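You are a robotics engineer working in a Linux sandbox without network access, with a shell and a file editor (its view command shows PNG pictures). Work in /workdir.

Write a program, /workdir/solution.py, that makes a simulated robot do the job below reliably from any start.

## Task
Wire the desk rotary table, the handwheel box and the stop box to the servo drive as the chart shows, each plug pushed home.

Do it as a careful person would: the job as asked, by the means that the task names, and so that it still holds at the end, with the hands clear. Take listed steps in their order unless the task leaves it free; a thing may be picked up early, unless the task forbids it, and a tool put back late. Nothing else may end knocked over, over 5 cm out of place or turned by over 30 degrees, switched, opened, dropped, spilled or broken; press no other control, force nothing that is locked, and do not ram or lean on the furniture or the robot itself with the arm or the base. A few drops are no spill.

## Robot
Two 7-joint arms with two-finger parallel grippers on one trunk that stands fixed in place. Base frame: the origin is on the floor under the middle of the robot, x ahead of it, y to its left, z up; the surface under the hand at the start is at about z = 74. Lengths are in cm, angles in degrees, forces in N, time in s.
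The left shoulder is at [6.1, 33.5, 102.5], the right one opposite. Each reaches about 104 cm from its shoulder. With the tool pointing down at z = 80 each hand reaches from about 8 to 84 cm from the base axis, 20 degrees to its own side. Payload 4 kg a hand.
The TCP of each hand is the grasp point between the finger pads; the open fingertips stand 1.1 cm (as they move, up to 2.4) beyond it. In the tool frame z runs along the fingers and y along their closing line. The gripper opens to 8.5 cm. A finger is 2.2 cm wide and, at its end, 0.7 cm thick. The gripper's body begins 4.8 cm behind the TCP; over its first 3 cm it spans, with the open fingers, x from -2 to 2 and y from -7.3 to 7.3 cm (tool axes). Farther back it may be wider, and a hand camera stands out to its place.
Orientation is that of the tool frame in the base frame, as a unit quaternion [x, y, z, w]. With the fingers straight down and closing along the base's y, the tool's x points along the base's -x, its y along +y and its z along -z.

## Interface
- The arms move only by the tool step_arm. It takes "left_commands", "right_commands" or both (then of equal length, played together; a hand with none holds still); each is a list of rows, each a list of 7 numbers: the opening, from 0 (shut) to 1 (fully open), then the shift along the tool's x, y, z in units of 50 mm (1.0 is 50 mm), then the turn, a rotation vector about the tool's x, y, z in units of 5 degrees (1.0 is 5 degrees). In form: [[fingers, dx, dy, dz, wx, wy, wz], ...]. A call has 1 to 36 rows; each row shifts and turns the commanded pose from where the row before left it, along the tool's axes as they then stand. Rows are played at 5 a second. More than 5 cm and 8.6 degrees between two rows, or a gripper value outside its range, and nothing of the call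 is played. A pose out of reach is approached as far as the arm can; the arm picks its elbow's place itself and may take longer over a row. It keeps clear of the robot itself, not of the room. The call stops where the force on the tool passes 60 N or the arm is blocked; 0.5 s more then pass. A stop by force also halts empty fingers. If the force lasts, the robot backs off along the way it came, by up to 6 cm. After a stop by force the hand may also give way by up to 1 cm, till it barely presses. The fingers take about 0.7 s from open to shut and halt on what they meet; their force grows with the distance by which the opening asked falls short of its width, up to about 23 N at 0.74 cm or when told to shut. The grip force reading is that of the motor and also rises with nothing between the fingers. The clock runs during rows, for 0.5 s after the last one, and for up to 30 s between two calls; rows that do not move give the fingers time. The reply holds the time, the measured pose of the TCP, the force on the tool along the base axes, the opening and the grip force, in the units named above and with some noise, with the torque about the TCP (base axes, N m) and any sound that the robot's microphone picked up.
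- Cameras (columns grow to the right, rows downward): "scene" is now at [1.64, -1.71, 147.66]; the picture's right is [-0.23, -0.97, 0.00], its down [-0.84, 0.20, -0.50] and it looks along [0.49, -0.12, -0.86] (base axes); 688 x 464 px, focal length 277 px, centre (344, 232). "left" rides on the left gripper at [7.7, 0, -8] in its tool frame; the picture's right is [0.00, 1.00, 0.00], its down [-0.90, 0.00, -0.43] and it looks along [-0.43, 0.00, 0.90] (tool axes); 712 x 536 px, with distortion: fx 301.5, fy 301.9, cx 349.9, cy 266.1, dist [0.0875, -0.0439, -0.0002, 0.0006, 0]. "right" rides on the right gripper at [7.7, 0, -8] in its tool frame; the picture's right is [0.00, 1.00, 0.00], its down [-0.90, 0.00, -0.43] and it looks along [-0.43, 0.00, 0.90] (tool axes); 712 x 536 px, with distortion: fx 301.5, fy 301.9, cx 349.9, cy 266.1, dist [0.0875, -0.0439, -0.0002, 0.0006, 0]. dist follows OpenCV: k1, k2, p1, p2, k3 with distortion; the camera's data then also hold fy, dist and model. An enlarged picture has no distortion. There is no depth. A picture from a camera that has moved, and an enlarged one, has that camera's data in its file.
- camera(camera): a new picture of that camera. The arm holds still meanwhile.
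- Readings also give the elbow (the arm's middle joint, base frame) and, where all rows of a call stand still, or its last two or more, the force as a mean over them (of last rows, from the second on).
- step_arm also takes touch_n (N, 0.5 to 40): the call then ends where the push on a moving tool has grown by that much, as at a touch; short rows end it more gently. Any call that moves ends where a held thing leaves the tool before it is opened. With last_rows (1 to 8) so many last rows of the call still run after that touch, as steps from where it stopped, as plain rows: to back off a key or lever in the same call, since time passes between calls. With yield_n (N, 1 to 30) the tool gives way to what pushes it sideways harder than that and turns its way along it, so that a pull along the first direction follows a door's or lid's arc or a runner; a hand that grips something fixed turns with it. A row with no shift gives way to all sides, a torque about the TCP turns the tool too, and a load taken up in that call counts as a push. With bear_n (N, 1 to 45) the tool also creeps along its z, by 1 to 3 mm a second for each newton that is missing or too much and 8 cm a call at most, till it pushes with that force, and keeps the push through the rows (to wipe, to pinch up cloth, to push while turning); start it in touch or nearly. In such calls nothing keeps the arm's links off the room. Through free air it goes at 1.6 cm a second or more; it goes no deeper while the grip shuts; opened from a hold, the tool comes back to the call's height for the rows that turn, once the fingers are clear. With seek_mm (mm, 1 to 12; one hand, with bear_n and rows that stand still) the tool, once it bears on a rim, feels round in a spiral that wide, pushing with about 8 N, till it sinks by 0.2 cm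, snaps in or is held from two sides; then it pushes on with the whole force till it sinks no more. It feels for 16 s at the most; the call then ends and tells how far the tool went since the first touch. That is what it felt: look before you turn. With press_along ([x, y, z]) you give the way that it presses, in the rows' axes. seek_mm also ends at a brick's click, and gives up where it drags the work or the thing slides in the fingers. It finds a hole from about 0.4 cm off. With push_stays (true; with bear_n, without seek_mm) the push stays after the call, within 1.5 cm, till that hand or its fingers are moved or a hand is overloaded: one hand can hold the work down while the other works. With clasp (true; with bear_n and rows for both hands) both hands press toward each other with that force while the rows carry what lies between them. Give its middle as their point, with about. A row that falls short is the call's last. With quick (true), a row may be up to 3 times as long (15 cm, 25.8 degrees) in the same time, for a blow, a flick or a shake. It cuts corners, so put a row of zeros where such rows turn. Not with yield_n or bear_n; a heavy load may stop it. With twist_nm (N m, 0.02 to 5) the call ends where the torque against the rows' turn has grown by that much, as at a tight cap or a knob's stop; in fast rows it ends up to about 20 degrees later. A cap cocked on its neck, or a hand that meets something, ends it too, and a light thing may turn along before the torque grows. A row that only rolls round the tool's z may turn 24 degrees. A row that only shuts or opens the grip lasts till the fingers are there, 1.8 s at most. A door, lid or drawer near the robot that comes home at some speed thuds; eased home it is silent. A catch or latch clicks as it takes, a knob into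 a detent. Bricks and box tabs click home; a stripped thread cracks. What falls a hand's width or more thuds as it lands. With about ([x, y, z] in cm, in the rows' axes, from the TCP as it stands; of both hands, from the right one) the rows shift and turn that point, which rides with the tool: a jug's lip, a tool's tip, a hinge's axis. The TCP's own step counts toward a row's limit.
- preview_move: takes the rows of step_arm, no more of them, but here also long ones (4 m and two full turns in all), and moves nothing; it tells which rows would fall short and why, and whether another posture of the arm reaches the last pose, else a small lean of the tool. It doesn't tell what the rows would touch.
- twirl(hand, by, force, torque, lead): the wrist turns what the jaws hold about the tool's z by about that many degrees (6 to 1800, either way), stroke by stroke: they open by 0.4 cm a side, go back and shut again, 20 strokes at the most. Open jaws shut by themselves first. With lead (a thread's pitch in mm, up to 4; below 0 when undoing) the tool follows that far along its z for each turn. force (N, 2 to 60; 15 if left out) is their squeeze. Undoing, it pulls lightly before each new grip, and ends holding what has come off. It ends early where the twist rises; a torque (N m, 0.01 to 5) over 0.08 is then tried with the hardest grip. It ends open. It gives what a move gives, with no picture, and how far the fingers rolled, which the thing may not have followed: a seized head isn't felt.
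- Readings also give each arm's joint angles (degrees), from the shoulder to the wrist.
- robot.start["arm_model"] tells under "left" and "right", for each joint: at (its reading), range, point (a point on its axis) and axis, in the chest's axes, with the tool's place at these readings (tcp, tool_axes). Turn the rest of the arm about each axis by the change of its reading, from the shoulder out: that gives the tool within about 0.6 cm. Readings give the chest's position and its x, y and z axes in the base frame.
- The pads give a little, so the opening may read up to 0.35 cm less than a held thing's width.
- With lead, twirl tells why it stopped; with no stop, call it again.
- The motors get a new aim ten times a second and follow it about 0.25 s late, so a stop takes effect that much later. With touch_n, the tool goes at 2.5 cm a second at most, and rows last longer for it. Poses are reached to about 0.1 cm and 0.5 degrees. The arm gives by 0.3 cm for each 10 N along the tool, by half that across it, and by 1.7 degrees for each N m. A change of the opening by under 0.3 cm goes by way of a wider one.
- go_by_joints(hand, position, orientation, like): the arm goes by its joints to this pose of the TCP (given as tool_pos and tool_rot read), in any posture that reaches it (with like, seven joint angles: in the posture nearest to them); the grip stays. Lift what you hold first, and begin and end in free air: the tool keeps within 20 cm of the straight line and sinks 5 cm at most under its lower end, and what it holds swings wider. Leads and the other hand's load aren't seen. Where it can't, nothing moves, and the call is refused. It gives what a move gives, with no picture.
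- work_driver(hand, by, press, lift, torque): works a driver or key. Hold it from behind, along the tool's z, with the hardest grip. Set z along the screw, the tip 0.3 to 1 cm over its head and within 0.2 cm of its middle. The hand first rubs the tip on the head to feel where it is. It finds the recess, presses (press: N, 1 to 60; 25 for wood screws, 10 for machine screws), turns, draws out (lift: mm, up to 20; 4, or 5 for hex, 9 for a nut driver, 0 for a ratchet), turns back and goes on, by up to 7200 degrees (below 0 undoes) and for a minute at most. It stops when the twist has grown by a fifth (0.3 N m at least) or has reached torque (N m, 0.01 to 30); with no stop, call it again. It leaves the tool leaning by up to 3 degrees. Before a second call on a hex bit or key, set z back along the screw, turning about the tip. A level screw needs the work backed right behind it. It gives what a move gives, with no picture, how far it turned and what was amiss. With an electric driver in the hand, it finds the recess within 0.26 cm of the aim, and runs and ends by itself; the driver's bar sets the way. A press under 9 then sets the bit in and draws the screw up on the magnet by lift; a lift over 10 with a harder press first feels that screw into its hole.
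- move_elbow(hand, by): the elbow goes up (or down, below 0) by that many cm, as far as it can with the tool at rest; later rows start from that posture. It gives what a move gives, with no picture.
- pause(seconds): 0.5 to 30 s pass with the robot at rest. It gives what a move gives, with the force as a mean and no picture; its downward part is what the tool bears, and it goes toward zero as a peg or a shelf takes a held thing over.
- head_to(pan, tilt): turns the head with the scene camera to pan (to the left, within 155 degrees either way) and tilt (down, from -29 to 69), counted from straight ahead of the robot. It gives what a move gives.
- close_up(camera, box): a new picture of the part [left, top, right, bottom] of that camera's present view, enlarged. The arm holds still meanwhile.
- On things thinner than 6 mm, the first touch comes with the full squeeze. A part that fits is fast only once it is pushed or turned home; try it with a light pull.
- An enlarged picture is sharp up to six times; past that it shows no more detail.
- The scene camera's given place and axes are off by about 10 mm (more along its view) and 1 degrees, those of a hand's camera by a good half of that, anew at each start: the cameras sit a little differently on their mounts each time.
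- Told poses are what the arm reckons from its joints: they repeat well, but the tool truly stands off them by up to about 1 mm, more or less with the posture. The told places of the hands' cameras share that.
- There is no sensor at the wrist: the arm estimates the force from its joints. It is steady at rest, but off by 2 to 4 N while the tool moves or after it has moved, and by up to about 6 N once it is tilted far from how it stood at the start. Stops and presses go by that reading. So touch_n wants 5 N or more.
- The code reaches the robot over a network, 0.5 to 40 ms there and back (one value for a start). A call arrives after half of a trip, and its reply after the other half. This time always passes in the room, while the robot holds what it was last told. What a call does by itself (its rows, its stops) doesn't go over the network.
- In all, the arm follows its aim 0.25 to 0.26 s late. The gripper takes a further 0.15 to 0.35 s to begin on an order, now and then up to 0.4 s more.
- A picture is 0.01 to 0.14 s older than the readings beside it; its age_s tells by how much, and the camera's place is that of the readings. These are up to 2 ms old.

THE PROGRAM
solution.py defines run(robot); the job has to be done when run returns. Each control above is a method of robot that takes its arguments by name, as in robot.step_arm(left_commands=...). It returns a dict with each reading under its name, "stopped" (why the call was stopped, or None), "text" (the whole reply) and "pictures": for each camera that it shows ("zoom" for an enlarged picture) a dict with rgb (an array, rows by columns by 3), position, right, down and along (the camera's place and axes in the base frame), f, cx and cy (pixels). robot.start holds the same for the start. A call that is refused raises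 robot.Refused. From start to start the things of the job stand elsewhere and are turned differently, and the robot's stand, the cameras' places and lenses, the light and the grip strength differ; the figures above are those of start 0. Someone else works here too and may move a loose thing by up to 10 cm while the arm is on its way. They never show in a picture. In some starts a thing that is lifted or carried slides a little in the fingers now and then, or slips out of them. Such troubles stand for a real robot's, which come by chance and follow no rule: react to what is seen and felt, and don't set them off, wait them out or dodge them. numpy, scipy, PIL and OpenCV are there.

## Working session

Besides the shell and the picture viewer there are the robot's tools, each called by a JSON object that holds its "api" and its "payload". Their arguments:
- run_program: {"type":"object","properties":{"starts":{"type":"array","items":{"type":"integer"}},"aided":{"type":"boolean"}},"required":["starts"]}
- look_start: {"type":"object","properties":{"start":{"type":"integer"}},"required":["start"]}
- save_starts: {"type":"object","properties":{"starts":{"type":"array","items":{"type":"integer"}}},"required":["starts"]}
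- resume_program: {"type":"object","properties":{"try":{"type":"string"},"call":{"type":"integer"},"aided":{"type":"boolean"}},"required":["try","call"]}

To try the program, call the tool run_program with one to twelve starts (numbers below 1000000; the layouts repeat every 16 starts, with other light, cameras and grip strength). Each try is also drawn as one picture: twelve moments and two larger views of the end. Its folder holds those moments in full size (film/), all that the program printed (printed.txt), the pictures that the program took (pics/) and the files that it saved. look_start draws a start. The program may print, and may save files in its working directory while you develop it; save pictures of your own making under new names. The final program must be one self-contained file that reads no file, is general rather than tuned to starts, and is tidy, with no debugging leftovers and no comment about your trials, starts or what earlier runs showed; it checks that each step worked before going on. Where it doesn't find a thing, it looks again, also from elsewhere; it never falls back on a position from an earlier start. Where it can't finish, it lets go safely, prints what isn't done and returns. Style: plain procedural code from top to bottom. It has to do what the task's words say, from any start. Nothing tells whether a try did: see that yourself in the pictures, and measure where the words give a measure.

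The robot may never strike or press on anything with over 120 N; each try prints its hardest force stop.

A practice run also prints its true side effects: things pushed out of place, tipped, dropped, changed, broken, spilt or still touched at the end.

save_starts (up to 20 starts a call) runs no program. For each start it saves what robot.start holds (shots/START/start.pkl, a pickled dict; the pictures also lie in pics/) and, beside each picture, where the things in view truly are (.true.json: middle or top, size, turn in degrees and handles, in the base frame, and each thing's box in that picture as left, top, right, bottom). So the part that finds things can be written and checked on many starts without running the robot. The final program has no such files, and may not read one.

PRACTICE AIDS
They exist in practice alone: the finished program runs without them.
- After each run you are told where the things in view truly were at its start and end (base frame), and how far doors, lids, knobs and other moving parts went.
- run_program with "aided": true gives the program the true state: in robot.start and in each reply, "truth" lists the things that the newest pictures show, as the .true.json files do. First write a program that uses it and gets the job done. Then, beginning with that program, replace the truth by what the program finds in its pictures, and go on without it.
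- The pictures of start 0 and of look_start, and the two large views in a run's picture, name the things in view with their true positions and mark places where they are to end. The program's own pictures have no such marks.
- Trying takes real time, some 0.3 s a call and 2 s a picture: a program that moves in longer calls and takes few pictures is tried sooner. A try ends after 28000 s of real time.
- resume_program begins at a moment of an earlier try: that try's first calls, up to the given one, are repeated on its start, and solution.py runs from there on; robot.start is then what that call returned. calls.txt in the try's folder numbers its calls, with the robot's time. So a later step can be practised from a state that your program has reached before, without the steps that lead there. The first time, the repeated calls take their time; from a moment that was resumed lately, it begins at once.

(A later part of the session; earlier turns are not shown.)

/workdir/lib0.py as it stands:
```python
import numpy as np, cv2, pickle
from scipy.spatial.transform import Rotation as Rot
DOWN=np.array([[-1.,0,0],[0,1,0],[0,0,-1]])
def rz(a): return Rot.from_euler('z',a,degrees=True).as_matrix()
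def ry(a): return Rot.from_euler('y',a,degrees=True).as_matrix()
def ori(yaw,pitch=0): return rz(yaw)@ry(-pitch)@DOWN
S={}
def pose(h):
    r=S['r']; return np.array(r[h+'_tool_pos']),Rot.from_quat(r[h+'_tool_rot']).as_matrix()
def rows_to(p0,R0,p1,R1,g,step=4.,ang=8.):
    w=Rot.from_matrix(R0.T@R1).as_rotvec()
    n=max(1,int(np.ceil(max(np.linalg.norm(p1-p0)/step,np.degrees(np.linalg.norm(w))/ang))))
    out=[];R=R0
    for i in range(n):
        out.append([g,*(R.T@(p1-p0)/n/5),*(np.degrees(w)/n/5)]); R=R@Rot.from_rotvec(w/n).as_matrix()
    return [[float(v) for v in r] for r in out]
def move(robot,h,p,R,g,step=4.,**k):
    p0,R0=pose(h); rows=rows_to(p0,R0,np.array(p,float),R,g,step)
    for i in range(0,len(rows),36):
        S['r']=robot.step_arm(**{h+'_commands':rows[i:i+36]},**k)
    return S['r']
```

```bash
cd /workdir/runs/003_start0; ls . pics film; cat calls.txt | cut -c1-200; head -100 printed.txt | cut -c1-400 | grep -v '^chest\|^head'| head -90
```

```text
.:
calls.txt
film
film.png
pics
printed.txt
solution.py

film:
00_0s.png
01_0s.png
02_6s.png
03_6s.png
04_6s.png
05_6s.png
06_10s.png
07_10s.png
08_10s.png
09_10s.png
10_10s.png
11_10s.png

pics:
000_left.json
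000_left.png
000_right.json
000_right.png
000_scene.json
000_scene.png
003_right.json
003_right.png
004_zoom.json
004_zoom.png
007_right.json
007_right.png
008_zoom.json
008_zoom.png
011_right.json
011_right.png
012_zoom.json
012_zoom.png
013_scene.json
013_scene.png
014_zoom.json
014_zoom.png
1 1.9 s step_arm
2 4.9 s step_arm
3 4.9 s camera
4 4.9 s close_up
5 6.3 s step_arm
6 6.3 s camera
7 6.3 s close_up
8 9.2 s step_arm
9 10.2 s step_arm
10 10.2 s camera
11 10.2 s close_up
12 10.2 s camera
13 10.2 s close_up
clock: 1.9
left_tool_pos: [39.94, 29.98, 100.01]
left_tool_rot: [0.0, 1.0, 0.0, 0.001]
left_force: [-0.5, 0.1, 0.0]
left_wrist_torque: [-0.06, -0.27, -0.14]
left_grip_width: 8.53
left_gripper_force: 0.0
left_joint angles: [-25.0, 10.0, -34.7, 106.4, 6.2, 65.3, 168.1]
left_elbow: [12.0, 36.5, 144.01]
right_tool_pos: [44.91, -30.66, 106.59]
right_tool_rot: [0.001, 1.0, 0.0, -0.001]
right_force: [-0.7, -0.2, -0.6]
right_wrist_torque: [-0.1, -0.06, 0.06]
right_grip_width: 8.53
right_gripper_force: 0.0
right_joint angles: [-47.5, 34.7, -87.2, 88.6, 34.6, 89.6, 140.6]
right_elbow: [21.01, -50.98, 137.41]
left joints allow a turn about the tool's z of: [10.0, -350.0]
dict_keys(['stopped', 'text', 'clock', 'left_tool_pos', 'left_tool_rot', 'left_force', 'left_wrist_torque', 'left_grip_width', 'left_gripper_force', 'left_joint angles', 'left_elbow', 'right_tool_pos', 'right_tool_rot', 'right_force', 'right_wrist_torque', 'right_grip_width', 'right_gripper_force', 'right_joint angles', 'right_elbow', "left joints allow a turn about the tool's z of", 'chest positi
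clock: 4.9
left_tool_pos: [39.98, 29.95, 100.02]
left_tool_rot: [0.0, 1.0, 0.0, 0.0]
left_force: [-2.0, 0.3, -0.9]
left_wrist_torque: [-0.06, -0.49, -0.12]
left_grip_width: 8.53
left_gripper_force: 0.0
left_joint angles: [-24.9, 10.1, -34.7, 106.3, 6.4, 65.5, 167.9]
left_elbow: [12.11, 36.6, 143.98]
right_tool_pos: [41.99, -12.02, 82.07]
right_tool_rot: [0.001, 0.953, 0.001, 0.302]
right_force: [-1.0, -1.8, -0.8]
right_wrist_torque: [0.45, -0.36, 0.18]
right_grip_width: 8.53
right_gripper_force: 0.1
right_joint angles: [13.5, 44.0, -50.0, 136.8, 106.4, 59.9, 32.5]
right_elbow: [34.2, -27.01, 133.09]
right joints allow a turn about the tool's z of: [210.0, -150.0]
taken
dict_keys(['stopped', 'text', 'taken', 'truth', 'pictures'])
2.04 times; it has an f, cx and cy of its own {'position': array([ 31.12, -12.  ,  84.07]), 'right': array([-5.e-04,  1.e+00,  1.e-03]), 'down': array([ 4.887e-01, -6.000e-04,  8.725e-01]), 'along': array([ 0.8725,  0.0009, -0.4887]), 'f': 616.4, 'cx': 344.5, 'cy': 292.9, 'age_s': 0.121, 'rgb': (539, 712, 3)}
clock: 10.2
left_tool_pos: [39.98, 29.93, 100.03]
left_tool_rot: [0.0, 1.0, 0.0, 0.0]
left_force: [-0.9, -0.4, -0.9]
left_wrist_torque: [0.02, -0.3, -0.14]
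left_grip_width: 8.53
left_gripper_force: 0.1
left_joint angles: [-24.8, 10.1, -34.7, 106.3, 6.4, 65.5, 167.9]
left_elbow: [12.11, 36.6, 143.98]
right_tool_pos: [41.57, -33.71, 78.97]
right_tool_rot: [0.707, 0.707, -0.002, -0.002]
right_force: [-0.5, -0.3, 0.4]
right_wrist_torque: [-0.1, -0.12, 0.04]
right_grip_width: 8.53
right_gripper_force: 0.0
right_joint angles: [-30.0, 39.4, -40.6, 121.5, 45.1, 35.7, 47.2]
right_elbow: [28.49, -46.8, 135.29]
right joints allow a turn about the tool's z of: [330.0, -150.0]
[{'name': 'orange lead', 'centre': [43.0, -11.6, 74.3], 'corners': [[41.5, -31.4, 74.7], [41.5, -31.4, 74.7], [45.9, 8.1, 74.7], [45.9, 8.1, 74.7]], 'top_z': 74.7}, {'name': 'orange plug', 'centre': [46.2, 10.4, 74.7], 'size': [1.4, 1.4, 5.0], 'yaw': -9.0, 'tilt': 90, 'foot_top_z': [74.0, 75.5]}, {'name': 'orange plug', 'centre': [41.6, -33.7, 74.7], 'size': [1.4, 1.4, 5.0], 'yaw': 1.0, 'tilt': 90
```

```bash
cd /workdir; cat > mont.py <<'E'
import sys,cv2,numpy as np
# mont.py out cols width files...
out=sys.argv[1];cols=int(sys.argv[2]);w=int(sys.argv[3]);fs=sys.argv[4:]
h=int(w*0.753)
ims=[]
for f in fs:
    im=cv2.imread(f); s=min(w/im.shape[1],h/im.shape[0]); im=cv2.resize(im,None,fx=s,fy=s,interpolation=cv2.INTER_AREA if s<1 else cv2.INTER_CUBIC)
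    c=np.zeros((h,w,3),np.uint8); c[:im.shape[0],:im.shape[1]]=im[:h,:w]
    cv2.putText(c,'/'.join(f.replace('/pics','').split('/')[-2:])[:-4],(2,11),0,0.38,(255,0,255),1); ims.append(c)
while len(ims)%cols: ims.append(np.zeros_like(ims[0]))
cv2.imwrite(out,np.vstack([np.hstack(ims[i:i+cols]) for i in range(0,len(ims),cols)]))
E
P=runs/003_start0/pics; python3 mont.py pics/a.png 2 712 $P/003_right.png $P/004_zoom.png $P/007_right.png $P/008_zoom.png $P/011_right.png $P/012_zoom.png
```

```text
(no output)
```

View /workdir/pics/a.png

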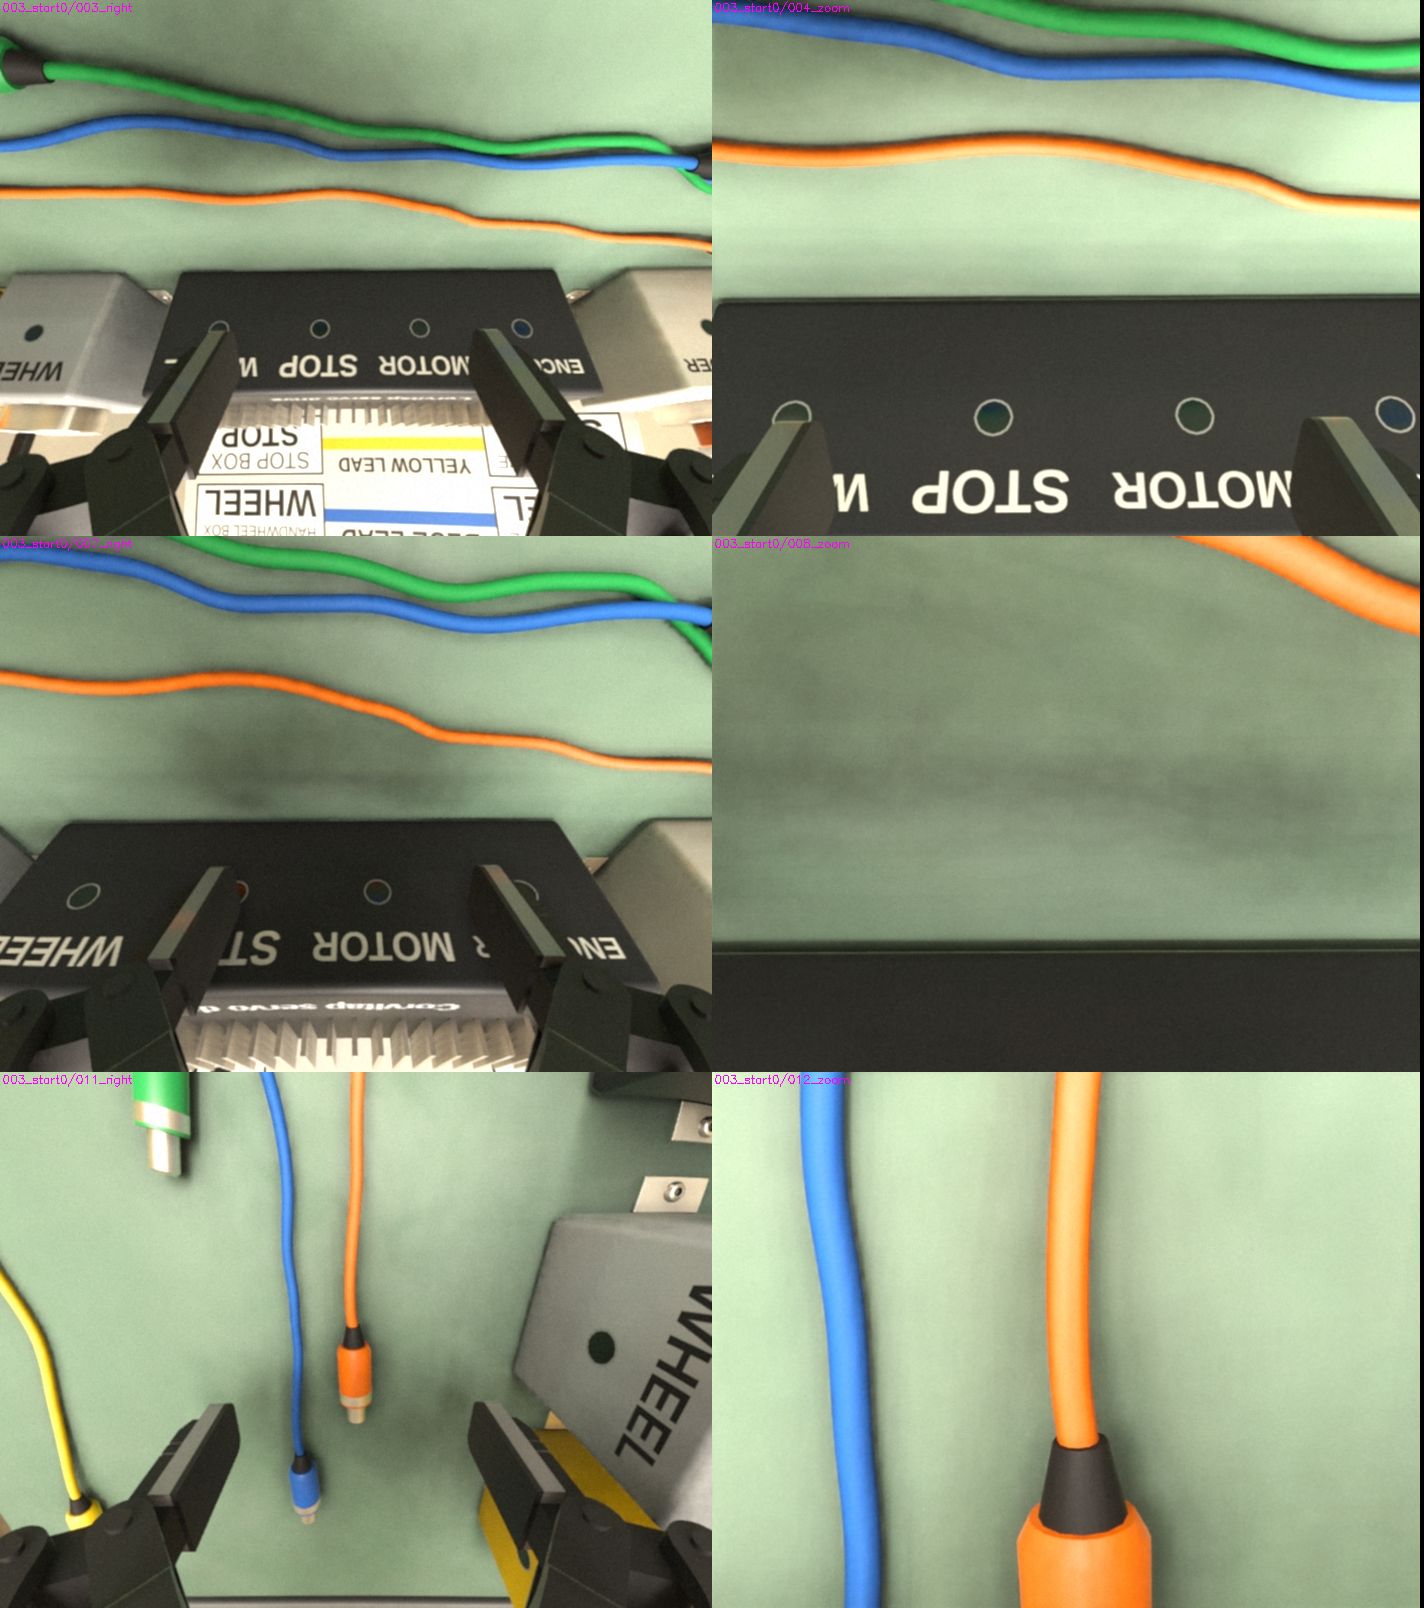

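View /workdir/runs/003_start0/pics/014_zoom.png

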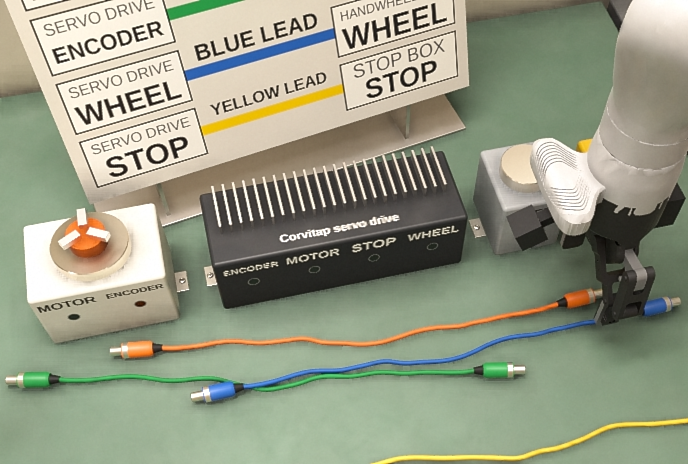

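```bash
cd /workdir; cat >> lib0.py <<'E'
def proj(pic,P):
    d=np.asarray(P,float)-pic['position']; z=d@pic['along']
    return np.stack([pic['cx']+pic['f']*(d@pic['right'])/z, pic['cy']+pic.get('fy',pic['f'])*(d@pic['down'])/z],-1)
def onz(pic,uv,z):
    r=pic['along']+pic['right']*(uv[0]-pic['cx'])/pic['f']+pic['down']*(uv[1]-pic['cy'])/pic['f']
    return pic['position']+r*(z-pic['position'][2])/r[2]
def zoom(robot,cam,pic,pts):
    uv=proj(pic,pts); h,w=pic['rgb'].shape[:2]
    b=[max(0,uv[:,0].min()),max(0,uv[:,1].min()),min(w,uv[:,0].max()),min(h,uv[:,1].max())]
    return robot.close_up(camera=cam,box=[int(v) for v in b])['pictures']['zoom']
E
cat lib0.py > solution.py; cat >> solution.py <<'E'
def run(robot):
    S['r']=robot.start
    move(robot,'left',[35,48,105],ori(-30),1)
    move(robot,'right',[35,-48,105],ori(-30),1)
    r=robot.head_to(pan=0,tilt=52)
    pic=robot.camera(camera='scene')['pictures']['scene']
    hsv=cv2.cvtColor(pic['rgb'],cv2.COLOR_RGB2HSV)
    m=((hsv[...,0]>17)&(hsv[...,0]<32)&(hsv[...,1]>170)&(hsv[...,2]>90)).astype(np.uint8)
    m=cv2.morphologyEx(m,cv2.MORPH_OPEN,np.ones((5,5)))
    n,l,st,c=cv2.connectedComponentsWithStats(m); i=1+np.argmax(st[1:,4])
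    p=onz(pic,c[i],79)
    zoom(robot,'scene',pic,p+np.array([[-12,-8,-5],[-12,56,-5],[8,-8,6],[8,56,6]]))
    zoom(robot,'scene',pic,p+np.array([[8,-15,-5],[8,60,-5],[25,-15,32],[25,60,32]]))
    zoom(robot,'scene',pic,p+np.array([[-36,-18,-5],[-36,28,-5],[0,-18,3],[0,28,3]]))
    zoom(robot,'scene',pic,p+np.array([[-36,22,-5],[-36,68,-5],[0,22,3],[0,68,3]]))
    print(p.round(1), S['r']['left_joint angles'],S['r']['right_joint angles'])
E
```

```text
(no output)
```

{"api": "run_program", "payload": {"starts": [1,2,3,4,5,6,7,10,11,13,14,15]}}

```text
start 1: the program ran to its end; ended at 7 s after 8 calls; force stops 0; side effects: none; picture: runs/004_start1/film.png
truly, at the start (base frame, cm): orange lead middle [60.0, 14.1, 74.3]; orange plug middle [61.8, 36.2, 74.7], turned -5.0 degrees; orange plug middle [58.6, -8.1, 74.7], turned -5.0 degrees; green lead middle [53.0, 14.3, 74.3]; green plug middle [53.5, 36.5, 74.7], turned -2.0 degrees; green plug middle [53.7, -7.9, 74.7], turned 4.0 degrees; blue lead middle [49.3, -11.0, 74.3]; blue plug middle [46.3, 11.0, 74.7], turned 8.0 degrees; blue plug middle [52.6, -32.9, 74.7], turned 8.0 degrees; yellow lead middle [50.2, 1.7, 74.3]; yellow plug middle [48.4, 23.8, 74.7], turned 3.0 degrees; yellow plug middle [52.5, -20.5, 74.7], turned 5.0 degrees; wiring chart middle [83.5, -0.6, 91.4], turned -90.0 degrees
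truly, at the end (base frame, cm): orange lead middle [60.0, 14.1, 74.3]; orange plug middle [61.8, 36.2, 74.7], turned -5.0 degrees; orange plug middle [58.6, -8.1, 74.7], turned -5.0 degrees; green lead middle [53.0, 14.3, 74.3]; green plug middle [53.5, 36.5, 74.7], turned -2.0 degrees; green plug middle [53.7, -7.9, 74.7], turned 4.0 degrees; blue lead middle [49.3, -11.0, 74.3]; blue plug middle [46.3, 11.0, 74.7], turned 8.0 degrees; blue plug middle [52.6, -32.9, 74.7], turned 8.0 degrees; yellow lead middle [50.2, 1.7, 74.3]; yellow plug middle [48.4, 23.8, 74.7], turned 3.0 degrees; yellow plug middle [52.5, -20.5, 74.7], turned 5.0 degrees; magnet rotor middle [46.5, 65.0, 76.1], turned -90.0 degrees; new disc middle [54.5, -61.0, 76.2], turned -90.0 degrees; cracked disc middle [44.5, -69.0, 74.8], turned -90.0 degrees; disc carrier middle [54.5, -61.0, 75.1], turned -90.0 degrees
[ 66.7 -26.3  79. ] [-80.3, 52.2, -115.6, 101.2, 46.9, 102.5, 175.1] [-59.4, 4.6, -34.0, 101.9, 2.6, 74.0, 174.7]

start 2: the program ran to its end; ended at 6 s after 8 calls; force stops 0; side effects: none; picture: runs/004_start2/film.png
truly, at the start (base frame, cm): orange lead middle [48.3, -10.9, 74.4]; orange plug middle [46.8, 11.2, 74.8], turned 96.0 degrees; orange plug middle [49.0, -33.1, 74.7], turned 2.0 degrees; green lead middle [47.2, 0.4, 74.3]; green plug middle [49.2, 22.5, 74.7], turned -5.0 degrees; green plug middle [45.4, -21.7, 74.7], turned -6.0 degrees; blue lead middle [37.4, -12.4, 74.3]; blue plug middle [38.2, 9.7, 74.7], turned -2.0 degrees; blue plug middle [37.0, -34.6, 74.7], turned -2.0 degrees; yellow lead middle [30.0, -16.2, 74.3]; yellow plug middle [29.1, 6.0, 74.7], turned 2.0 degrees; yellow plug middle [31.2, -38.4, 74.7],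 turned 2.0 degrees; wiring chart middle [73.6, 1.5, 91.4], turned -85.0 degrees
truly, at the end (base frame, cm): orange lead middle [48.3, -10.9, 74.4]; orange plug middle [46.8, 11.2, 74.8], turned 96.0 degrees; orange plug middle [49.0, -33.1, 74.7], turned 2.0 degrees; green lead middle [47.2, 0.4, 74.3]; green plug middle [49.2, 22.5, 74.7], turned -5.0 degrees; green plug middle [45.4, -21.7, 74.7], turned -6.0 degrees; blue lead middle [37.4, -12.4, 74.3]; blue plug middle [38.2, 9.7, 74.7], turned -2.0 degrees; blue plug middle [37.0, -34.6, 74.7], turned -2.0 degrees; yellow lead middle [30.0, -16.2, 74.3]; yellow plug middle [29.1, 6.0, 74.7], turned 2.0 degrees; yellow plug middle [31.2, -38.4, 74.7], turned 2.0 degrees; magnet rotor middle [36.5, 55.0, 76.1], turned -90.0 degrees; motor cover middle [54.0, 51.5, 75.0], turned -70.0 degrees; new disc middle [44.5, -71.0, 76.2], turned -90.0 degrees; disc carrier middle [44.5, -71.0, 75.1], turned -90.0 degrees
[ 56.7 -36.3  79. ] [-80.4, 52.5, -115.7, 101.1, 47.1, 102.6, 175.2] [-62.8, 5.1, -37.8, 101.8, 3.2, 74.2, 174.2]

start 3: the program ran to its end; ended at 6 s after 8 calls; force stops 0; side effects: none; picture: runs/004_start3/film.png
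truly, at the start (base frame, cm): orange lead middle [44.7, -1.4, 74.6]; orange plug middle [47.5, 20.6, 74.7], turned 4.0 degrees; orange plug middle [41.5, -23.4, 74.7], turned -6.0 degrees; green lead middle [47.4, 6.4, 74.3]; green plug middle [50.5, 28.3, 74.7], turned -6.0 degrees; green plug middle [45.4, -15.5, 74.7], turned -4.0 degrees; blue lead middle [44.2, 5.6, 74.4]; blue plug middle [38.3, 27.0, 74.7], turned 15.0 degrees; blue plug middle [50.1, -15.7, 74.7], turned 14.0 degrees; yellow lead middle [29.9, -5.8, 74.3]; yellow plug middle [30.5, 16.4, 74.7], turned -2.0 degrees; yellow plug middle [29.5, -28.0, 74.7], turned -2.0 degrees; wiring chart middle [76.1, -4.1, 91.4], turned -88.0 degrees
truly, at the end (base frame, cm): orange lead middle [44.7, -1.4, 74.6]; orange plug middle [47.5, 20.6, 74.7], turned 4.0 degrees; orange plug middle [41.5, -23.4, 74.7], turned -6.0 degrees; green lead middle [47.4, 6.4, 74.3]; green plug middle [50.5, 28.3, 74.7], turned -6.0 degrees; green plug middle [45.4, -15.5, 74.7], turned -4.0 degrees; blue lead middle [44.2, 5.6, 74.4]; blue plug middle [38.3, 27.0, 74.7], turned 15.0 degrees; blue plug middle [50.1, -15.7, 74.7], turned 14.0 degrees; yellow lead middle [29.9, -5.8, 74.3]; yellow plug middle [30.5, 16.4, 74.7], turned -2.0 degrees; yellow plug middle [29.5, -28.0, 74.7], turned -2.0 degrees; new disc middle [44.5, -61.0, 76.2], turned -90.0 degrees; magnet rotor middle [36.5, 65.0, 76.1], turned -90.0 degrees; disc carrier middle [44.5, -61.0, 75.1], turned -90.0 degrees; cracked disc middle [34.5, -69.0, 74.8], turned -90.0 degrees
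[ 55.8 -24.7  79. ] [-80.2, 52.5, -115.7, 101.1, 47.1, 102.7, 175.3] [-47.1, 3.9, -20.4, 102.3, 1.2, 73.9, 176.1]

start 4: the program ran to its end; ended at 6 s after 8 calls; force stops 0; side effects: none; picture: runs/004_start4/film.png
truly, at the start (base frame, cm): orange lead middle [52.8, -8.7, 74.3]; orange plug middle [54.1, 13.2, 74.7], turned 10.0 degrees; orange plug middle [49.1, -30.5, 74.7], turned -10.0 degrees; green lead middle [51.3, 8.3, 74.3]; green plug middle [54.3, 30.3, 74.7], turned -6.0 degrees; green plug middle [46.2, -13.2, 74.7], turned -21.0 degrees; blue lead middle [42.6, -3.4, 74.3]; blue plug middle [41.4, 18.8, 74.7], turned 3.0 degrees; blue plug middle [44.1, -25.5, 74.7], turned 3.0 degrees; yellow lead middle [33.4, -6.5, 74.3]; yellow plug middle [33.3, 15.7, 74.7], turned 0.0 degrees; yellow plug middle [33.7, -28.7, 74.7], turned 0.0 degrees; wiring chart middle [80.4, -13.9, 91.4], turned -98.0 degrees; motor cover middle [59.0, 51.5, 75.0], turned -70.0 degrees
truly, at the end (base frame, cm): orange lead middle [52.8, -8.7, 74.3]; orange plug middle [54.1, 13.2, 74.7], turned 10.0 degrees; orange plug middle [49.1, -30.5, 74.7], turned -10.0 degrees; green lead middle [51.3, 8.3, 74.3]; green plug middle [54.3, 30.3, 74.7], turned -6.0 degrees; green plug middle [46.2, -13.2, 74.7], turned -21.0 degrees; blue lead middle [42.6, -3.4, 74.3]; blue plug middle [41.4, 18.8, 74.7], turned 3.0 degrees; blue plug middle [44.1, -25.5, 74.7], turned 3.0 degrees; yellow lead middle [33.4, -6.5, 74.3]; yellow plug middle [33.3, 15.7, 74.7], turned 0.0 degrees; yellow plug middle [33.7, -28.7, 74.7], turned 0.0 degrees; magnet rotor middle [41.5, 55.0, 76.1], turned -90.0 degrees; motor cover middle [59.0, 51.5, 75.0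], turned -70.0 degrees; new disc middle [49.5, -71.0, 76.2], turned -90.0 degrees; disc carrier middle [49.5, -71.0, 75.1], turned -90.0 degrees
[ 60.  -33.5  79. ] [-80.4, 52.3, -115.5, 101.1, 47.0, 102.6, 175.2] [-86.6, 10.3, -67.7, 101.3, 9.8, 74.7, 166.6]

start 5: the program ran to its end; ended at 7 s after 8 calls; force stops 0; side effects: none; picture: runs/004_start5/film.png
truly, at the start (base frame, cm): orange lead middle [60.9, 5.1, 74.3]; orange plug middle [60.6, 27.3, 74.7], turned 1.0 degrees; orange plug middle [61.4, -17.1, 74.7], turned 1.0 degrees; green lead middle [52.9, 6.9, 74.3]; green plug middle [49.9, 28.7, 74.7], turned 10.0 degrees; green plug middle [57.0, -14.9, 74.7], turned 11.0 degrees; blue lead middle [46.7, -16.2, 74.3]; blue plug middle [46.5, 6.0, 74.7], turned 1.0 degrees; blue plug middle [47.2, -38.4, 74.7], turned 1.0 degrees; yellow lead middle [50.4, -2.7, 74.3]; yellow plug middle [48.0, 19.2, 74.7], turned 0.0 degrees; yellow plug middle [55.4, -24.2, 74.7], turned 11.0 degrees
truly, at the end (base frame, cm): orange lead middle [60.9, 5.1, 74.3]; orange plug middle [60.6, 27.3, 74.7], turned 1.0 degrees; orange plug middle [61.4, -17.1, 74.7], turned 1.0 degrees; green lead middle [52.9, 6.9, 74.3]; green plug middle [49.9, 28.7, 74.7], turned 10.0 degrees; green plug middle [57.0, -14.9, 74.7], turned 11.0 degrees; blue lead middle [46.7, -16.2, 74.3]; blue plug middle [46.5, 6.0, 74.7], turned 1.0 degrees; blue plug middle [47.2, -38.4, 74.7], turned 1.0 degrees; yellow lead middle [50.4, -2.7, 74.3]; yellow plug middle [48.0, 19.2, 74.7], turned 0.0 degrees; yellow plug middle [55.4, -24.2, 74.7], turned 11.0 degrees; magnet rotor middle [46.5, 55.0, 76.1], turned -90.0 degrees; new disc middle [54.5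, -71.0, 76.2], turned -90.0 degrees; motor cover middle [64.0, 51.5, 75.0], turned -70.0 degrees; disc carrier middle [54.5, -71.0, 75.1], turned -90.0 degrees
[ 66.4 -35.6  79. ] [-80.4, 52.5, -115.7, 101.1, 47.1, 102.6, 175.4] [-92.8, 21.7, -86.9, 100.9, 21.9, 78.7, 151.6]

start 6: the program ran to its end; ended at 7 s after 8 calls; force stops 0; side effects: none; picture: runs/004_start6/film.png
truly, at the start (base frame, cm): orange lead middle [43.4, -15.7, 74.3]; orange plug middle [44.5, 6.5, 74.7], turned -3.0 degrees; orange plug middle [42.5, -37.9, 74.7], turned -3.0 degrees; green lead middle [36.3, -5.5, 74.3]; green plug middle [32.9, 16.4, 74.7], turned 9.0 degrees; green plug middle [39.9, -27.2, 74.7], turned 7.0 degrees; blue lead middle [33.7, -13.3, 74.4]; blue plug middle [35.7, 8.5, 74.7], turned 7.0 degrees; blue plug middle [35.1, -34.9, 74.7], turned 17.0 degrees; yellow lead middle [26.9, -24.4, 74.3]; yellow plug middle [29.7, -2.4, 74.7], turned -8.0 degrees; yellow plug middle [24.3, -46.4, 74.7], turned -8.0 degrees; wiring chart middle [74.2, -7.7, 91.4], turned -93.0 degrees
truly, at the end (base frame, cm): orange lead middle [43.4, -15.7, 74.3]; orange plug middle [44.5, 6.5, 74.7], turned -3.0 degrees; orange plug middle [42.5, -37.9, 74.7], turned -3.0 degrees; green lead middle [36.3, -5.5, 74.3]; green plug middle [32.9, 16.4, 74.7], turned 9.0 degrees; green plug middle [39.9, -27.2, 74.7], turned 7.0 degrees; blue lead middle [33.7, -13.3, 74.4]; blue plug middle [35.7, 8.5, 74.7], turned 7.0 degrees; blue plug middle [35.1, -34.9, 74.7], turned 17.0 degrees; yellow lead middle [26.9, -24.4, 74.3]; yellow plug middle [29.7, -2.4, 74.7], turned -8.0 degrees; yellow plug middle [24.3, -46.4, 74.7], turned -8.0 degrees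; magnet rotor middle [31.5, 50.0, 76.1], turned -90.0 degrees; motor cover middle [49.0, 46.5, 75.0], turned -70.0 degrees; motor stator middle [42.5, 71.0, 77.6], turned -90.0 degrees; new disc middle [39.5, -76.0, 76.2], turned -90.0 degrees
[ 51.2 -39.5  79. ] [-80.1, 52.5, -115.8, 101.1, 47.2, 102.8, 175.1] [49.6, 15.1, 95.7, 104.6, -15.8, 77.2, -160.1]

start 7: the program ran to its end; ended at 6 s after 8 calls; force stops 0; side effects: none; picture: runs/004_start7/film.png
truly, at the start (base frame, cm): orange lead middle [44.6, 20.8, 74.3]; orange plug middle [46.7, 42.9, 74.7], turned -5.0 degrees; orange plug middle [42.8, -1.3, 74.7], turned -5.0 degrees; green lead middle [38.6, 21.4, 74.3]; green plug middle [41.7, 43.4, 74.7], turned -8.0 degrees; green plug middle [35.8, -0.6, 74.7], turned -8.0 degrees; blue lead middle [44.9, 4.2, 74.3]; blue plug middle [43.1, 26.3, 74.8], turned 94.0 degrees; blue plug middle [45.4, -18.0, 74.7], turned 1.0 degrees; yellow lead middle [30.4, -2.0, 74.3]; yellow plug middle [25.1, 19.6, 74.7], turned 14.0 degrees; yellow plug middle [36.0, -23.4, 74.7], turned 14.0 degrees; motor cover middle [49.0, 66.5, 75.0], turned -70.0 degrees; wiring chart middle [73.3, 9.4, 91.4], turned -95.0 degrees
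truly, at the end (base frame, cm): orange lead middle [44.6, 20.8, 74.3]; orange plug middle [46.7, 42.9, 74.7], turned -5.0 degrees; orange plug middle [42.8, -1.3, 74.7], turned -5.0 degrees; green lead middle [38.6, 21.4, 74.3]; green plug middle [41.7, 43.4, 74.7], turned -8.0 degrees; green plug middle [35.8, -0.6, 74.7], turned -8.0 degrees; blue lead middle [44.9, 4.2, 74.3]; blue plug middle [43.1, 26.3, 74.8], turned 94.0 degrees; blue plug middle [45.4, -18.0, 74.7], turned 1.0 degrees; yellow lead middle [30.4, -2.0, 74.3]; yellow plug middle [25.1, 19.6, 74.7], turned 14.0 degrees; yellow plug middle [36.0, -23.4, 74.7], turned 14.0 degrees; new disc middle [39.5, -56.0, 76.2], turned -90.0 degrees; disc carrier middle [39.5, -56.0, 75.1], turned -90.0 degrees; cracked disc middle [29.5, -64.0, 74.8], turned -90.0 degrees; magnet rotor middle [31.5, 70.0, 76.1], turned -90.0 degrees
[ 50.9 -19.5  79. ] [6.0, 2.8, 35.5, 103.5, -1.6, 74.2, -120.1] [-51.1, 4.6, -25.4, 101.6, 2.1, 74.4, 175.2]

start 10: the program ran to its end; ended at 7 s after 8 calls; force stops 0; side effects: none; picture: runs/004_start10/film.png
truly, at the start (base frame, cm): orange lead middle [45.7, 3.7, 74.3]; orange plug middle [46.6, 25.8, 74.8], turned 85.0 degrees; orange plug middle [44.8, -18.5, 74.7], turned -3.0 degrees; green lead middle [47.8, 22.6, 74.3]; green plug middle [54.5, 43.8, 74.7], turned -19.0 degrees; green plug middle [41.2, 1.3, 74.7], turned -19.0 degrees; blue lead middle [35.7, 13.9, 74.3]; blue plug middle [33.5, 35.9, 74.7], turned 6.0 degrees; blue plug middle [38.2, -8.2, 74.7], turned 6.0 degrees; yellow lead middle [31.4, -3.6, 74.3]; yellow plug middle [32.3, 18.5, 74.7], turned -3.0 degrees; yellow plug middle [30.7, -25.8, 74.7], turned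 -3.0 degrees; wiring chart middle [75.2, 19.2, 91.4], turned -83.0 degrees
truly, at the end (base frame, cm): orange lead middle [45.7, 3.7, 74.3]; orange plug middle [46.6, 25.8, 74.8], turned 85.0 degrees; orange plug middle [44.8, -18.5, 74.7], turned -3.0 degrees; green lead middle [47.8, 22.6, 74.3]; green plug middle [54.5, 43.8, 74.7], turned -19.0 degrees; green plug middle [41.2, 1.3, 74.7], turned -19.0 degrees; blue lead middle [35.7, 13.9, 74.3]; blue plug middle [33.5, 35.9, 74.7], turned 6.0 degrees; blue plug middle [38.2, -8.2, 74.7], turned 6.0 degrees; yellow lead middle [31.4, -3.6, 74.3]; yellow plug middle [32.3, 18.5, 74.7], turned -3.0 degrees; yellow plug middle [30.7, -25.8, 74.7], turned -3.0 degrees; new disc middle [44.5, -56.0, 76.2], turned -90.0 degrees; disc carrier middle [44.5, -56.0, 75.1], turned -90.0 degrees; cracked disc middle [34.5, -64.0, 74.8], turned -90.0 degrees; magnet rotor middle [36.5, 70.0, 76.1], turned -90.0 degrees
[ 54.1 -20.4  79. ] [-80.2, 52.3, -115.4, 101.0, 47.0, 102.7, 175.3] [-51.6, 4.4, -25.5, 101.7, 1.8, 74.4, 175.7]

start 11: the program ran to its end; ended at 7 s after 8 calls; force stops 0; side effects: none; picture: runs/004_start11/film.png
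truly, at the start (base frame, cm): orange lead middle [43.3, -15.7, 74.3]; orange plug middle [43.1, 6.4, 74.8], turned 89.0 degrees; orange plug middle [44.5, -37.7, 74.7], turned 1.0 degrees; green lead middle [38.6, 10.4, 74.5]; green plug middle [33.6, 31.6, 74.7], turned 16.0 degrees; green plug middle [47.5, -9.6, 74.8], turned 114.0 degrees; blue lead middle [44.5, -2.3, 74.4]; blue plug middle [44.8, 19.7, 74.7], turned 1.0 degrees; blue plug middle [46.1, -24.3, 74.7], turned 7.0 degrees; yellow lead middle [28.1, -7.9, 74.3]; yellow plug middle [30.9, 14.1, 74.7], turned -8.0 degrees; yellow plug middle [25.4, -30.0, 74.7], turned -8.0 degrees; wiring chart middle [69.2, -6.3, 91.4], turned -92.0 degrees
truly, at the end (base frame, cm): orange lead middle [43.3, -15.7, 74.3]; orange plug middle [43.1, 6.4, 74.8], turned 89.0 degrees; orange plug middle [44.5, -37.7, 74.7], turned 1.0 degrees; green lead middle [38.6, 10.4, 74.5]; green plug middle [33.6, 31.6, 74.7], turned 16.0 degrees; green plug middle [47.5, -9.6, 74.8], turned 114.0 degrees; blue lead middle [44.5, -2.3, 74.4]; blue plug middle [44.8, 19.7, 74.7], turned 1.0 degrees; blue plug middle [46.1, -24.3, 74.7], turned 7.0 degrees; yellow lead middle [28.1, -7.9, 74.3]; yellow plug middle [30.9, 14.1, 74.7], turned -8.0 degrees; yellow plug middle [25.4, -30.0, 74.7], turned -8.0 degrees; magnet rotor middle [31.5, 55.0, 76.1], turned -90.0 degrees; motor cover middle [49.0, 51.5, 75.0], turned -70.0 degrees; new disc middle [39.5, -71.0, 76.2], turned -90.0 degrees; disc carrier middle [39.5, -71.0, 75.1], turned -90.0 degrees
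[ 51.9 -36.1  79. ] [-80.1, 52.1, -115.4, 101.0, 46.9, 102.5, 175.2] [-91.0, 14.8, -77.4, 101.0, 15.0, 76.1, 160.4]

start 13: the program ran to its end; ended at 7 s after 8 calls; force stops 0; side effects: none; picture: runs/004_start13/film.png
truly, at the start (base frame, cm): orange lead middle [40.7, -12.1, 74.6]; orange plug middle [43.1, 9.9, 74.7], turned -4.0 degrees; orange plug middle [40.6, -34.3, 74.7], turned -176.0 degrees; green lead middle [38.3, -6.5, 74.4]; green plug middle [36.9, 14.8, 74.7], turned -13.0 degrees; green plug middle [46.1, -27.0, 74.7], turned -161.0 degrees; blue lead middle [29.6, -20.8, 74.3]; blue plug middle [30.0, 1.4, 74.7], turned -1.0 degrees; blue plug middle [29.5, -43.0, 74.7], turned -1.0 degrees; yellow lead middle [25.4, -20.1, 74.3]; yellow plug middle [26.9, 2.0, 74.7], turned -4.0 degrees; yellow plug middle [24.2, -42.3, 74.7], turned -4.0 degrees; wiring chart middle [70.4, -18.0, 91.4], turned -94.0 degrees
truly, at the end (base frame, cm): orange lead middle [40.7, -12.1, 74.6]; orange plug middle [43.1, 9.9, 74.7], turned -4.0 degrees; orange plug middle [40.6, -34.3, 74.7], turned -176.0 degrees; green lead middle [38.3, -6.5, 74.4]; green plug middle [36.9, 14.8, 74.7], turned -13.0 degrees; green plug middle [46.1, -27.0, 74.7], turned -161.0 degrees; blue lead middle [29.6, -20.8, 74.3]; blue plug middle [30.0, 1.4, 74.7], turned -1.0 degrees; blue plug middle [29.5, -43.0, 74.7], turned -1.0 degrees; yellow lead middle [25.4, -20.1, 74.3]; yellow plug middle [26.9, 2.0, 74.7], turned -4.0 degrees; yellow plug middle [24.2, -42.3, 74.7], turned -4.0 degrees; magnet rotor middle [31.5, 50.0, 76.1], turned -90.0 degrees; motor cover middle [49.0, 46.5, 75.0], turned -70.0 degrees; motor stator middle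 [42.5, 71.0, 77.6], turned -90.0 degrees; new disc middle [39.5, -76.0, 76.2], turned -90.0 degrees
[ 54.2 -39.   79. ] [-80.5, 52.3, -115.8, 101.3, 47.0, 102.4, 175.2] [-93.1, 26.0, -92.3, 101.2, 26.3, 80.7, 145.9]

start 14: the program ran to its end; ended at 6 s after 8 calls; force stops 0; side effects: none; picture: runs/004_start14/film.png
truly, at the start (base frame, cm): orange lead middle [59.6, 3.3, 74.3]; orange plug middle [59.5, 25.5, 74.7], turned 0.0 degrees; orange plug middle [60.0, -18.9, 74.7], turned 0.0 degrees; green lead middle [50.1, 9.8, 74.3]; green plug middle [50.0, 32.0, 74.7], turned 0.0 degrees; green plug middle [50.5, -12.4, 74.7], turned 0.0 degrees; blue lead middle [47.7, -5.8, 74.3]; blue plug middle [45.4, 16.3, 74.7], turned 6.0 degrees; blue plug middle [50.3, -27.9, 74.7], turned 6.0 degrees; yellow lead middle [55.7, 12.4, 74.3]; yellow plug middle [55.6, 34.6, 74.7], turned 0.0 degrees; yellow plug middle [56.0, -9.8, 74.7], turned 0.0 degrees
truly, at the end (base frame, cm): orange lead middle [59.6, 3.3, 74.3]; orange plug middle [59.5, 25.5, 74.7], turned 0.0 degrees; orange plug middle [60.0, -18.9, 74.7], turned 0.0 degrees; green lead middle [50.1, 9.8, 74.3]; green plug middle [50.0, 32.0, 74.7], turned 0.0 degrees; green plug middle [50.5, -12.4, 74.7], turned 0.0 degrees; blue lead middle [47.7, -5.8, 74.3]; blue plug middle [45.4, 16.3, 74.7], turned 6.0 degrees; blue plug middle [50.3, -27.9, 74.7], turned 6.0 degrees; yellow lead middle [55.7, 12.4, 74.3]; yellow plug middle [55.6, 34.6, 74.7], turned 0.0 degrees; yellow plug middle [56.0, -9.8, 74.7], turned 0.0 degrees; magnet rotor middle [46.5, 65.0, 76.1], turned -90.0 degrees; new disc middle [54.5, -61.0, 76.2], turned -90.0 degrees; cracked disc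 middle [44.5, -69.0, 74.8], turned -90.0 degrees; disc carrier middle [54.5, -61.0, 75.1], turned -90.0 degrees
[ 65.1 -24.2  79. ] [-80.3, 52.4, -115.5, 101.1, 47.0, 102.6, 175.3] [-51.5, 4.4, -25.4, 101.7, 1.7, 74.6, 175.7]

start 15: the program ran to its end; ended at 8 s after 8 calls; force stops 0; side effects: none; picture: runs/004_start15/film.png
truly, at the start (base frame, cm): orange lead middle [59.1, 3.0, 74.3]; orange plug middle [57.4, 25.2, 74.7], turned 4.0 degrees; orange plug middle [61.1, -19.1, 74.7], turned 4.0 degrees; green lead middle [53.4, 10.9, 74.3]; green plug middle [49.8, 32.8, 74.7], turned 9.0 degrees; green plug middle [57.4, -11.0, 74.7], turned 9.0 degrees; blue lead middle [46.3, -5.4, 74.3]; blue plug middle [42.4, 16.5, 74.7], turned 12.0 degrees; blue plug middle [48.3, -27.5, 74.7], turned 1.0 degrees; yellow lead middle [47.9, 6.9, 74.3]; yellow plug middle [44.6, 28.8, 74.7], turned 8.0 degrees; yellow plug middle [50.9, -14.9, 74.7], turned 0.0 degrees
truly, at the end (base frame, cm): orange lead middle [59.1, 3.0, 74.3]; orange plug middle [57.4, 25.2, 74.7], turned 4.0 degrees; orange plug middle [61.1, -19.1, 74.7], turned 4.0 degrees; green lead middle [53.4, 10.9, 74.3]; green plug middle [49.8, 32.8, 74.7], turned 9.0 degrees; green plug middle [57.4, -11.0, 74.7], turned 9.0 degrees; blue lead middle [46.3, -5.4, 74.3]; blue plug middle [42.4, 16.5, 74.7], turned 12.0 degrees; blue plug middle [48.3, -27.5, 74.7], turned 1.0 degrees; yellow lead middle [47.9, 6.9, 74.3]; yellow plug middle [44.6, 28.8, 74.7], turned 8.0 degrees; yellow plug middle [50.9, -14.9, 74.7], turned 0.0 degrees; cracked disc middle [44.5, -64.0, 74.8], turned -90.0 degrees; new disc middle [54.5, -56.0, 76.2], turned -90.0 degrees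; disc carrier middle [54.5, -56.0, 75.1], turned -90.0 degrees; magnet rotor middle [46.5, 70.0, 76.1], turned -90.0 degrees
[ 62.3 -20.3  79. ] [-80.1, 52.4, -115.7, 101.2, 47.1, 102.8, 175.1] [-52.0, 4.4, -26.3, 101.8, 2.0, 74.2, 175.3]
```

```bash
cd /workdir; ls runs; ls runs/004*/pics
```

```text
002_start1
003_start0
004_start1
004_start10
004_start11
004_start13
004_start14
004_start15
004_start2
004_start3
004_start4
004_start5
004_start6
004_start7
runs/004_start1/pics:
000_left.json
000_left.png
000_right.json
000_right.png
000_scene.json
000_scene.png
005_scene.json
005_scene.png
006_zoom.json
006_zoom.png
007_zoom.json
007_zoom.png
008_zoom.json
008_zoom.png
009_zoom.json
009_zoom.png

runs/004_start10/pics:
000_left.json
000_left.png
000_right.json
000_right.png
000_scene.json
000_scene.png
005_scene.json
005_scene.png
006_zoom.json
006_zoom.png
007_zoom.json
007_zoom.png
008_zoom.json
008_zoom.png
009_zoom.json
009_zoom.png

runs/004_start11/pics:
000_left.json
000_left.png
000_right.json
000_right.png
000_scene.json
000_scene.png
005_scene.json
005_scene.png
006_zoom.json
006_zoom.png
007_zoom.json
007_zoom.png
008_zoom.json
008_zoom.png
009_zoom.json
009_zoom.png

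runs/004_start13/pics:
000_left.json
000_left.png
000_right.json
000_right.png
000_scene.json
000_scene.png
005_scene.json
005_scene.png
006_zoom.json
006_zoom.png
007_zoom.json
007_zoom.png
008_zoom.json
008_zoom.png
009_zoom.json
009_zoom.png

runs/004_start14/pics:
000_left.json
000_left.png
000_right.json
000_right.png
000_scene.json
000_scene.png
005_scene.json
005_scene.png
006_zoom.json
006_zoom.png
007_zoom.json
007_zoom.png
008_zoom.json
008_zoom.png
009_zoom.json
009_zoom.png

runs/004_start15/pics:
000_left.json
000_left.png
000_right.json
000_right.png
000_scene.json
000_scene.png
005_scene.json
005_scene.png
006_zoom.json
006_zoom.png
007_zoom.json
007_zoom.png
008_zoom.json
008_zoom.png
009_zoom.json
009_zoom.png

runs/004_start2/pics:
000_left.json
000_left.png
000_right.json
000_right.png
000_scene.json
000_scene.png
005_scene.json
005_scene.png
006_zoom.json
006_zoom.png
007_zoom.json
007_zoom.png
008_zoom.json
008_zoom.png
009_zoom.json
009_zoom.png

runs/004_start3/pics:
000_left.json
000_left.png
000_right.json
000_right.png
000_scene.json
000_scene.png
005_scene.json
005_scene.png
006_zoom.json
006_zoom.png
007_zoom.json
007_zoom.png
008_zoom.json
008_zoom.png
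009_zoom.json
009_zoom.png

runs/004_start4/pics:
000_left.json
000_left.png
000_right.json
000_right.png
000_scene.json
000_scene.png
005_scene.json
005_scene.png
006_zoom.json
006_zoom.png
007_zoom.json
007_zoom.png
008_zoom.json
008_zoom.png
009_zoom.json
009_zoom.png

runs/004_start5/pics:
000_left.json
000_left.png
000_right.json
000_right.png
000_scene.json
000_scene.png
005_scene.json
005_scene.png
006_zoom.json
006_zoom.png
007_zoom.json
007_zoom.png
008_zoom.json
008_zoom.png
009_zoom.json
009_zoom.png

runs/004_start6/pics:
000_left.json
000_left.png
000_right.json
000_right.png
000_scene.json
000_scene.png
005_scene.json
005_scene.png
006_zoom.json
006_zoom.png
007_zoom.json
007_zoom.png
008_zoom.json
008_zoom.png
009_zoom.json
009_zoom.png

runs/004_start7/pics:
000_left.json
000_left.png
000_right.json
000_right.png
000_scene.json
000_scene.png
005_scene.json
005_scene.png
006_zoom.json
006_zoom.png
007_zoom.json
007_zoom.png
008_zoom.json
008_zoom.png
009_zoom.json
009_zoom.png
```

```bash
cd /workdir; python3 -c "
import cv2,numpy as np
S=[1,2,3,4,5,6,7,10,11,13,14,15]
ims=[]
for s in S:
    im=cv2.imread(f'runs/004_start{s}/pics/006_zoom.png'); print(im.shape,end=''); ims.append(cv2.resize(im,(688,190)))
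cv2.imwrite('pics/a.png',np.vstack([np.hstack(ims[i:i+2]) for i in range(0,12,2)]))
"
```

```text
(464, 688, 3)(464, 688, 3)(464, 688, 3)(464, 688, 3)(464, 688, 3)(464, 688, 3)(464, 688, 3)(464, 688, 3)(464, 688, 3)(464, 688, 3)(464, 688, 3)(464, 688, 3)
```

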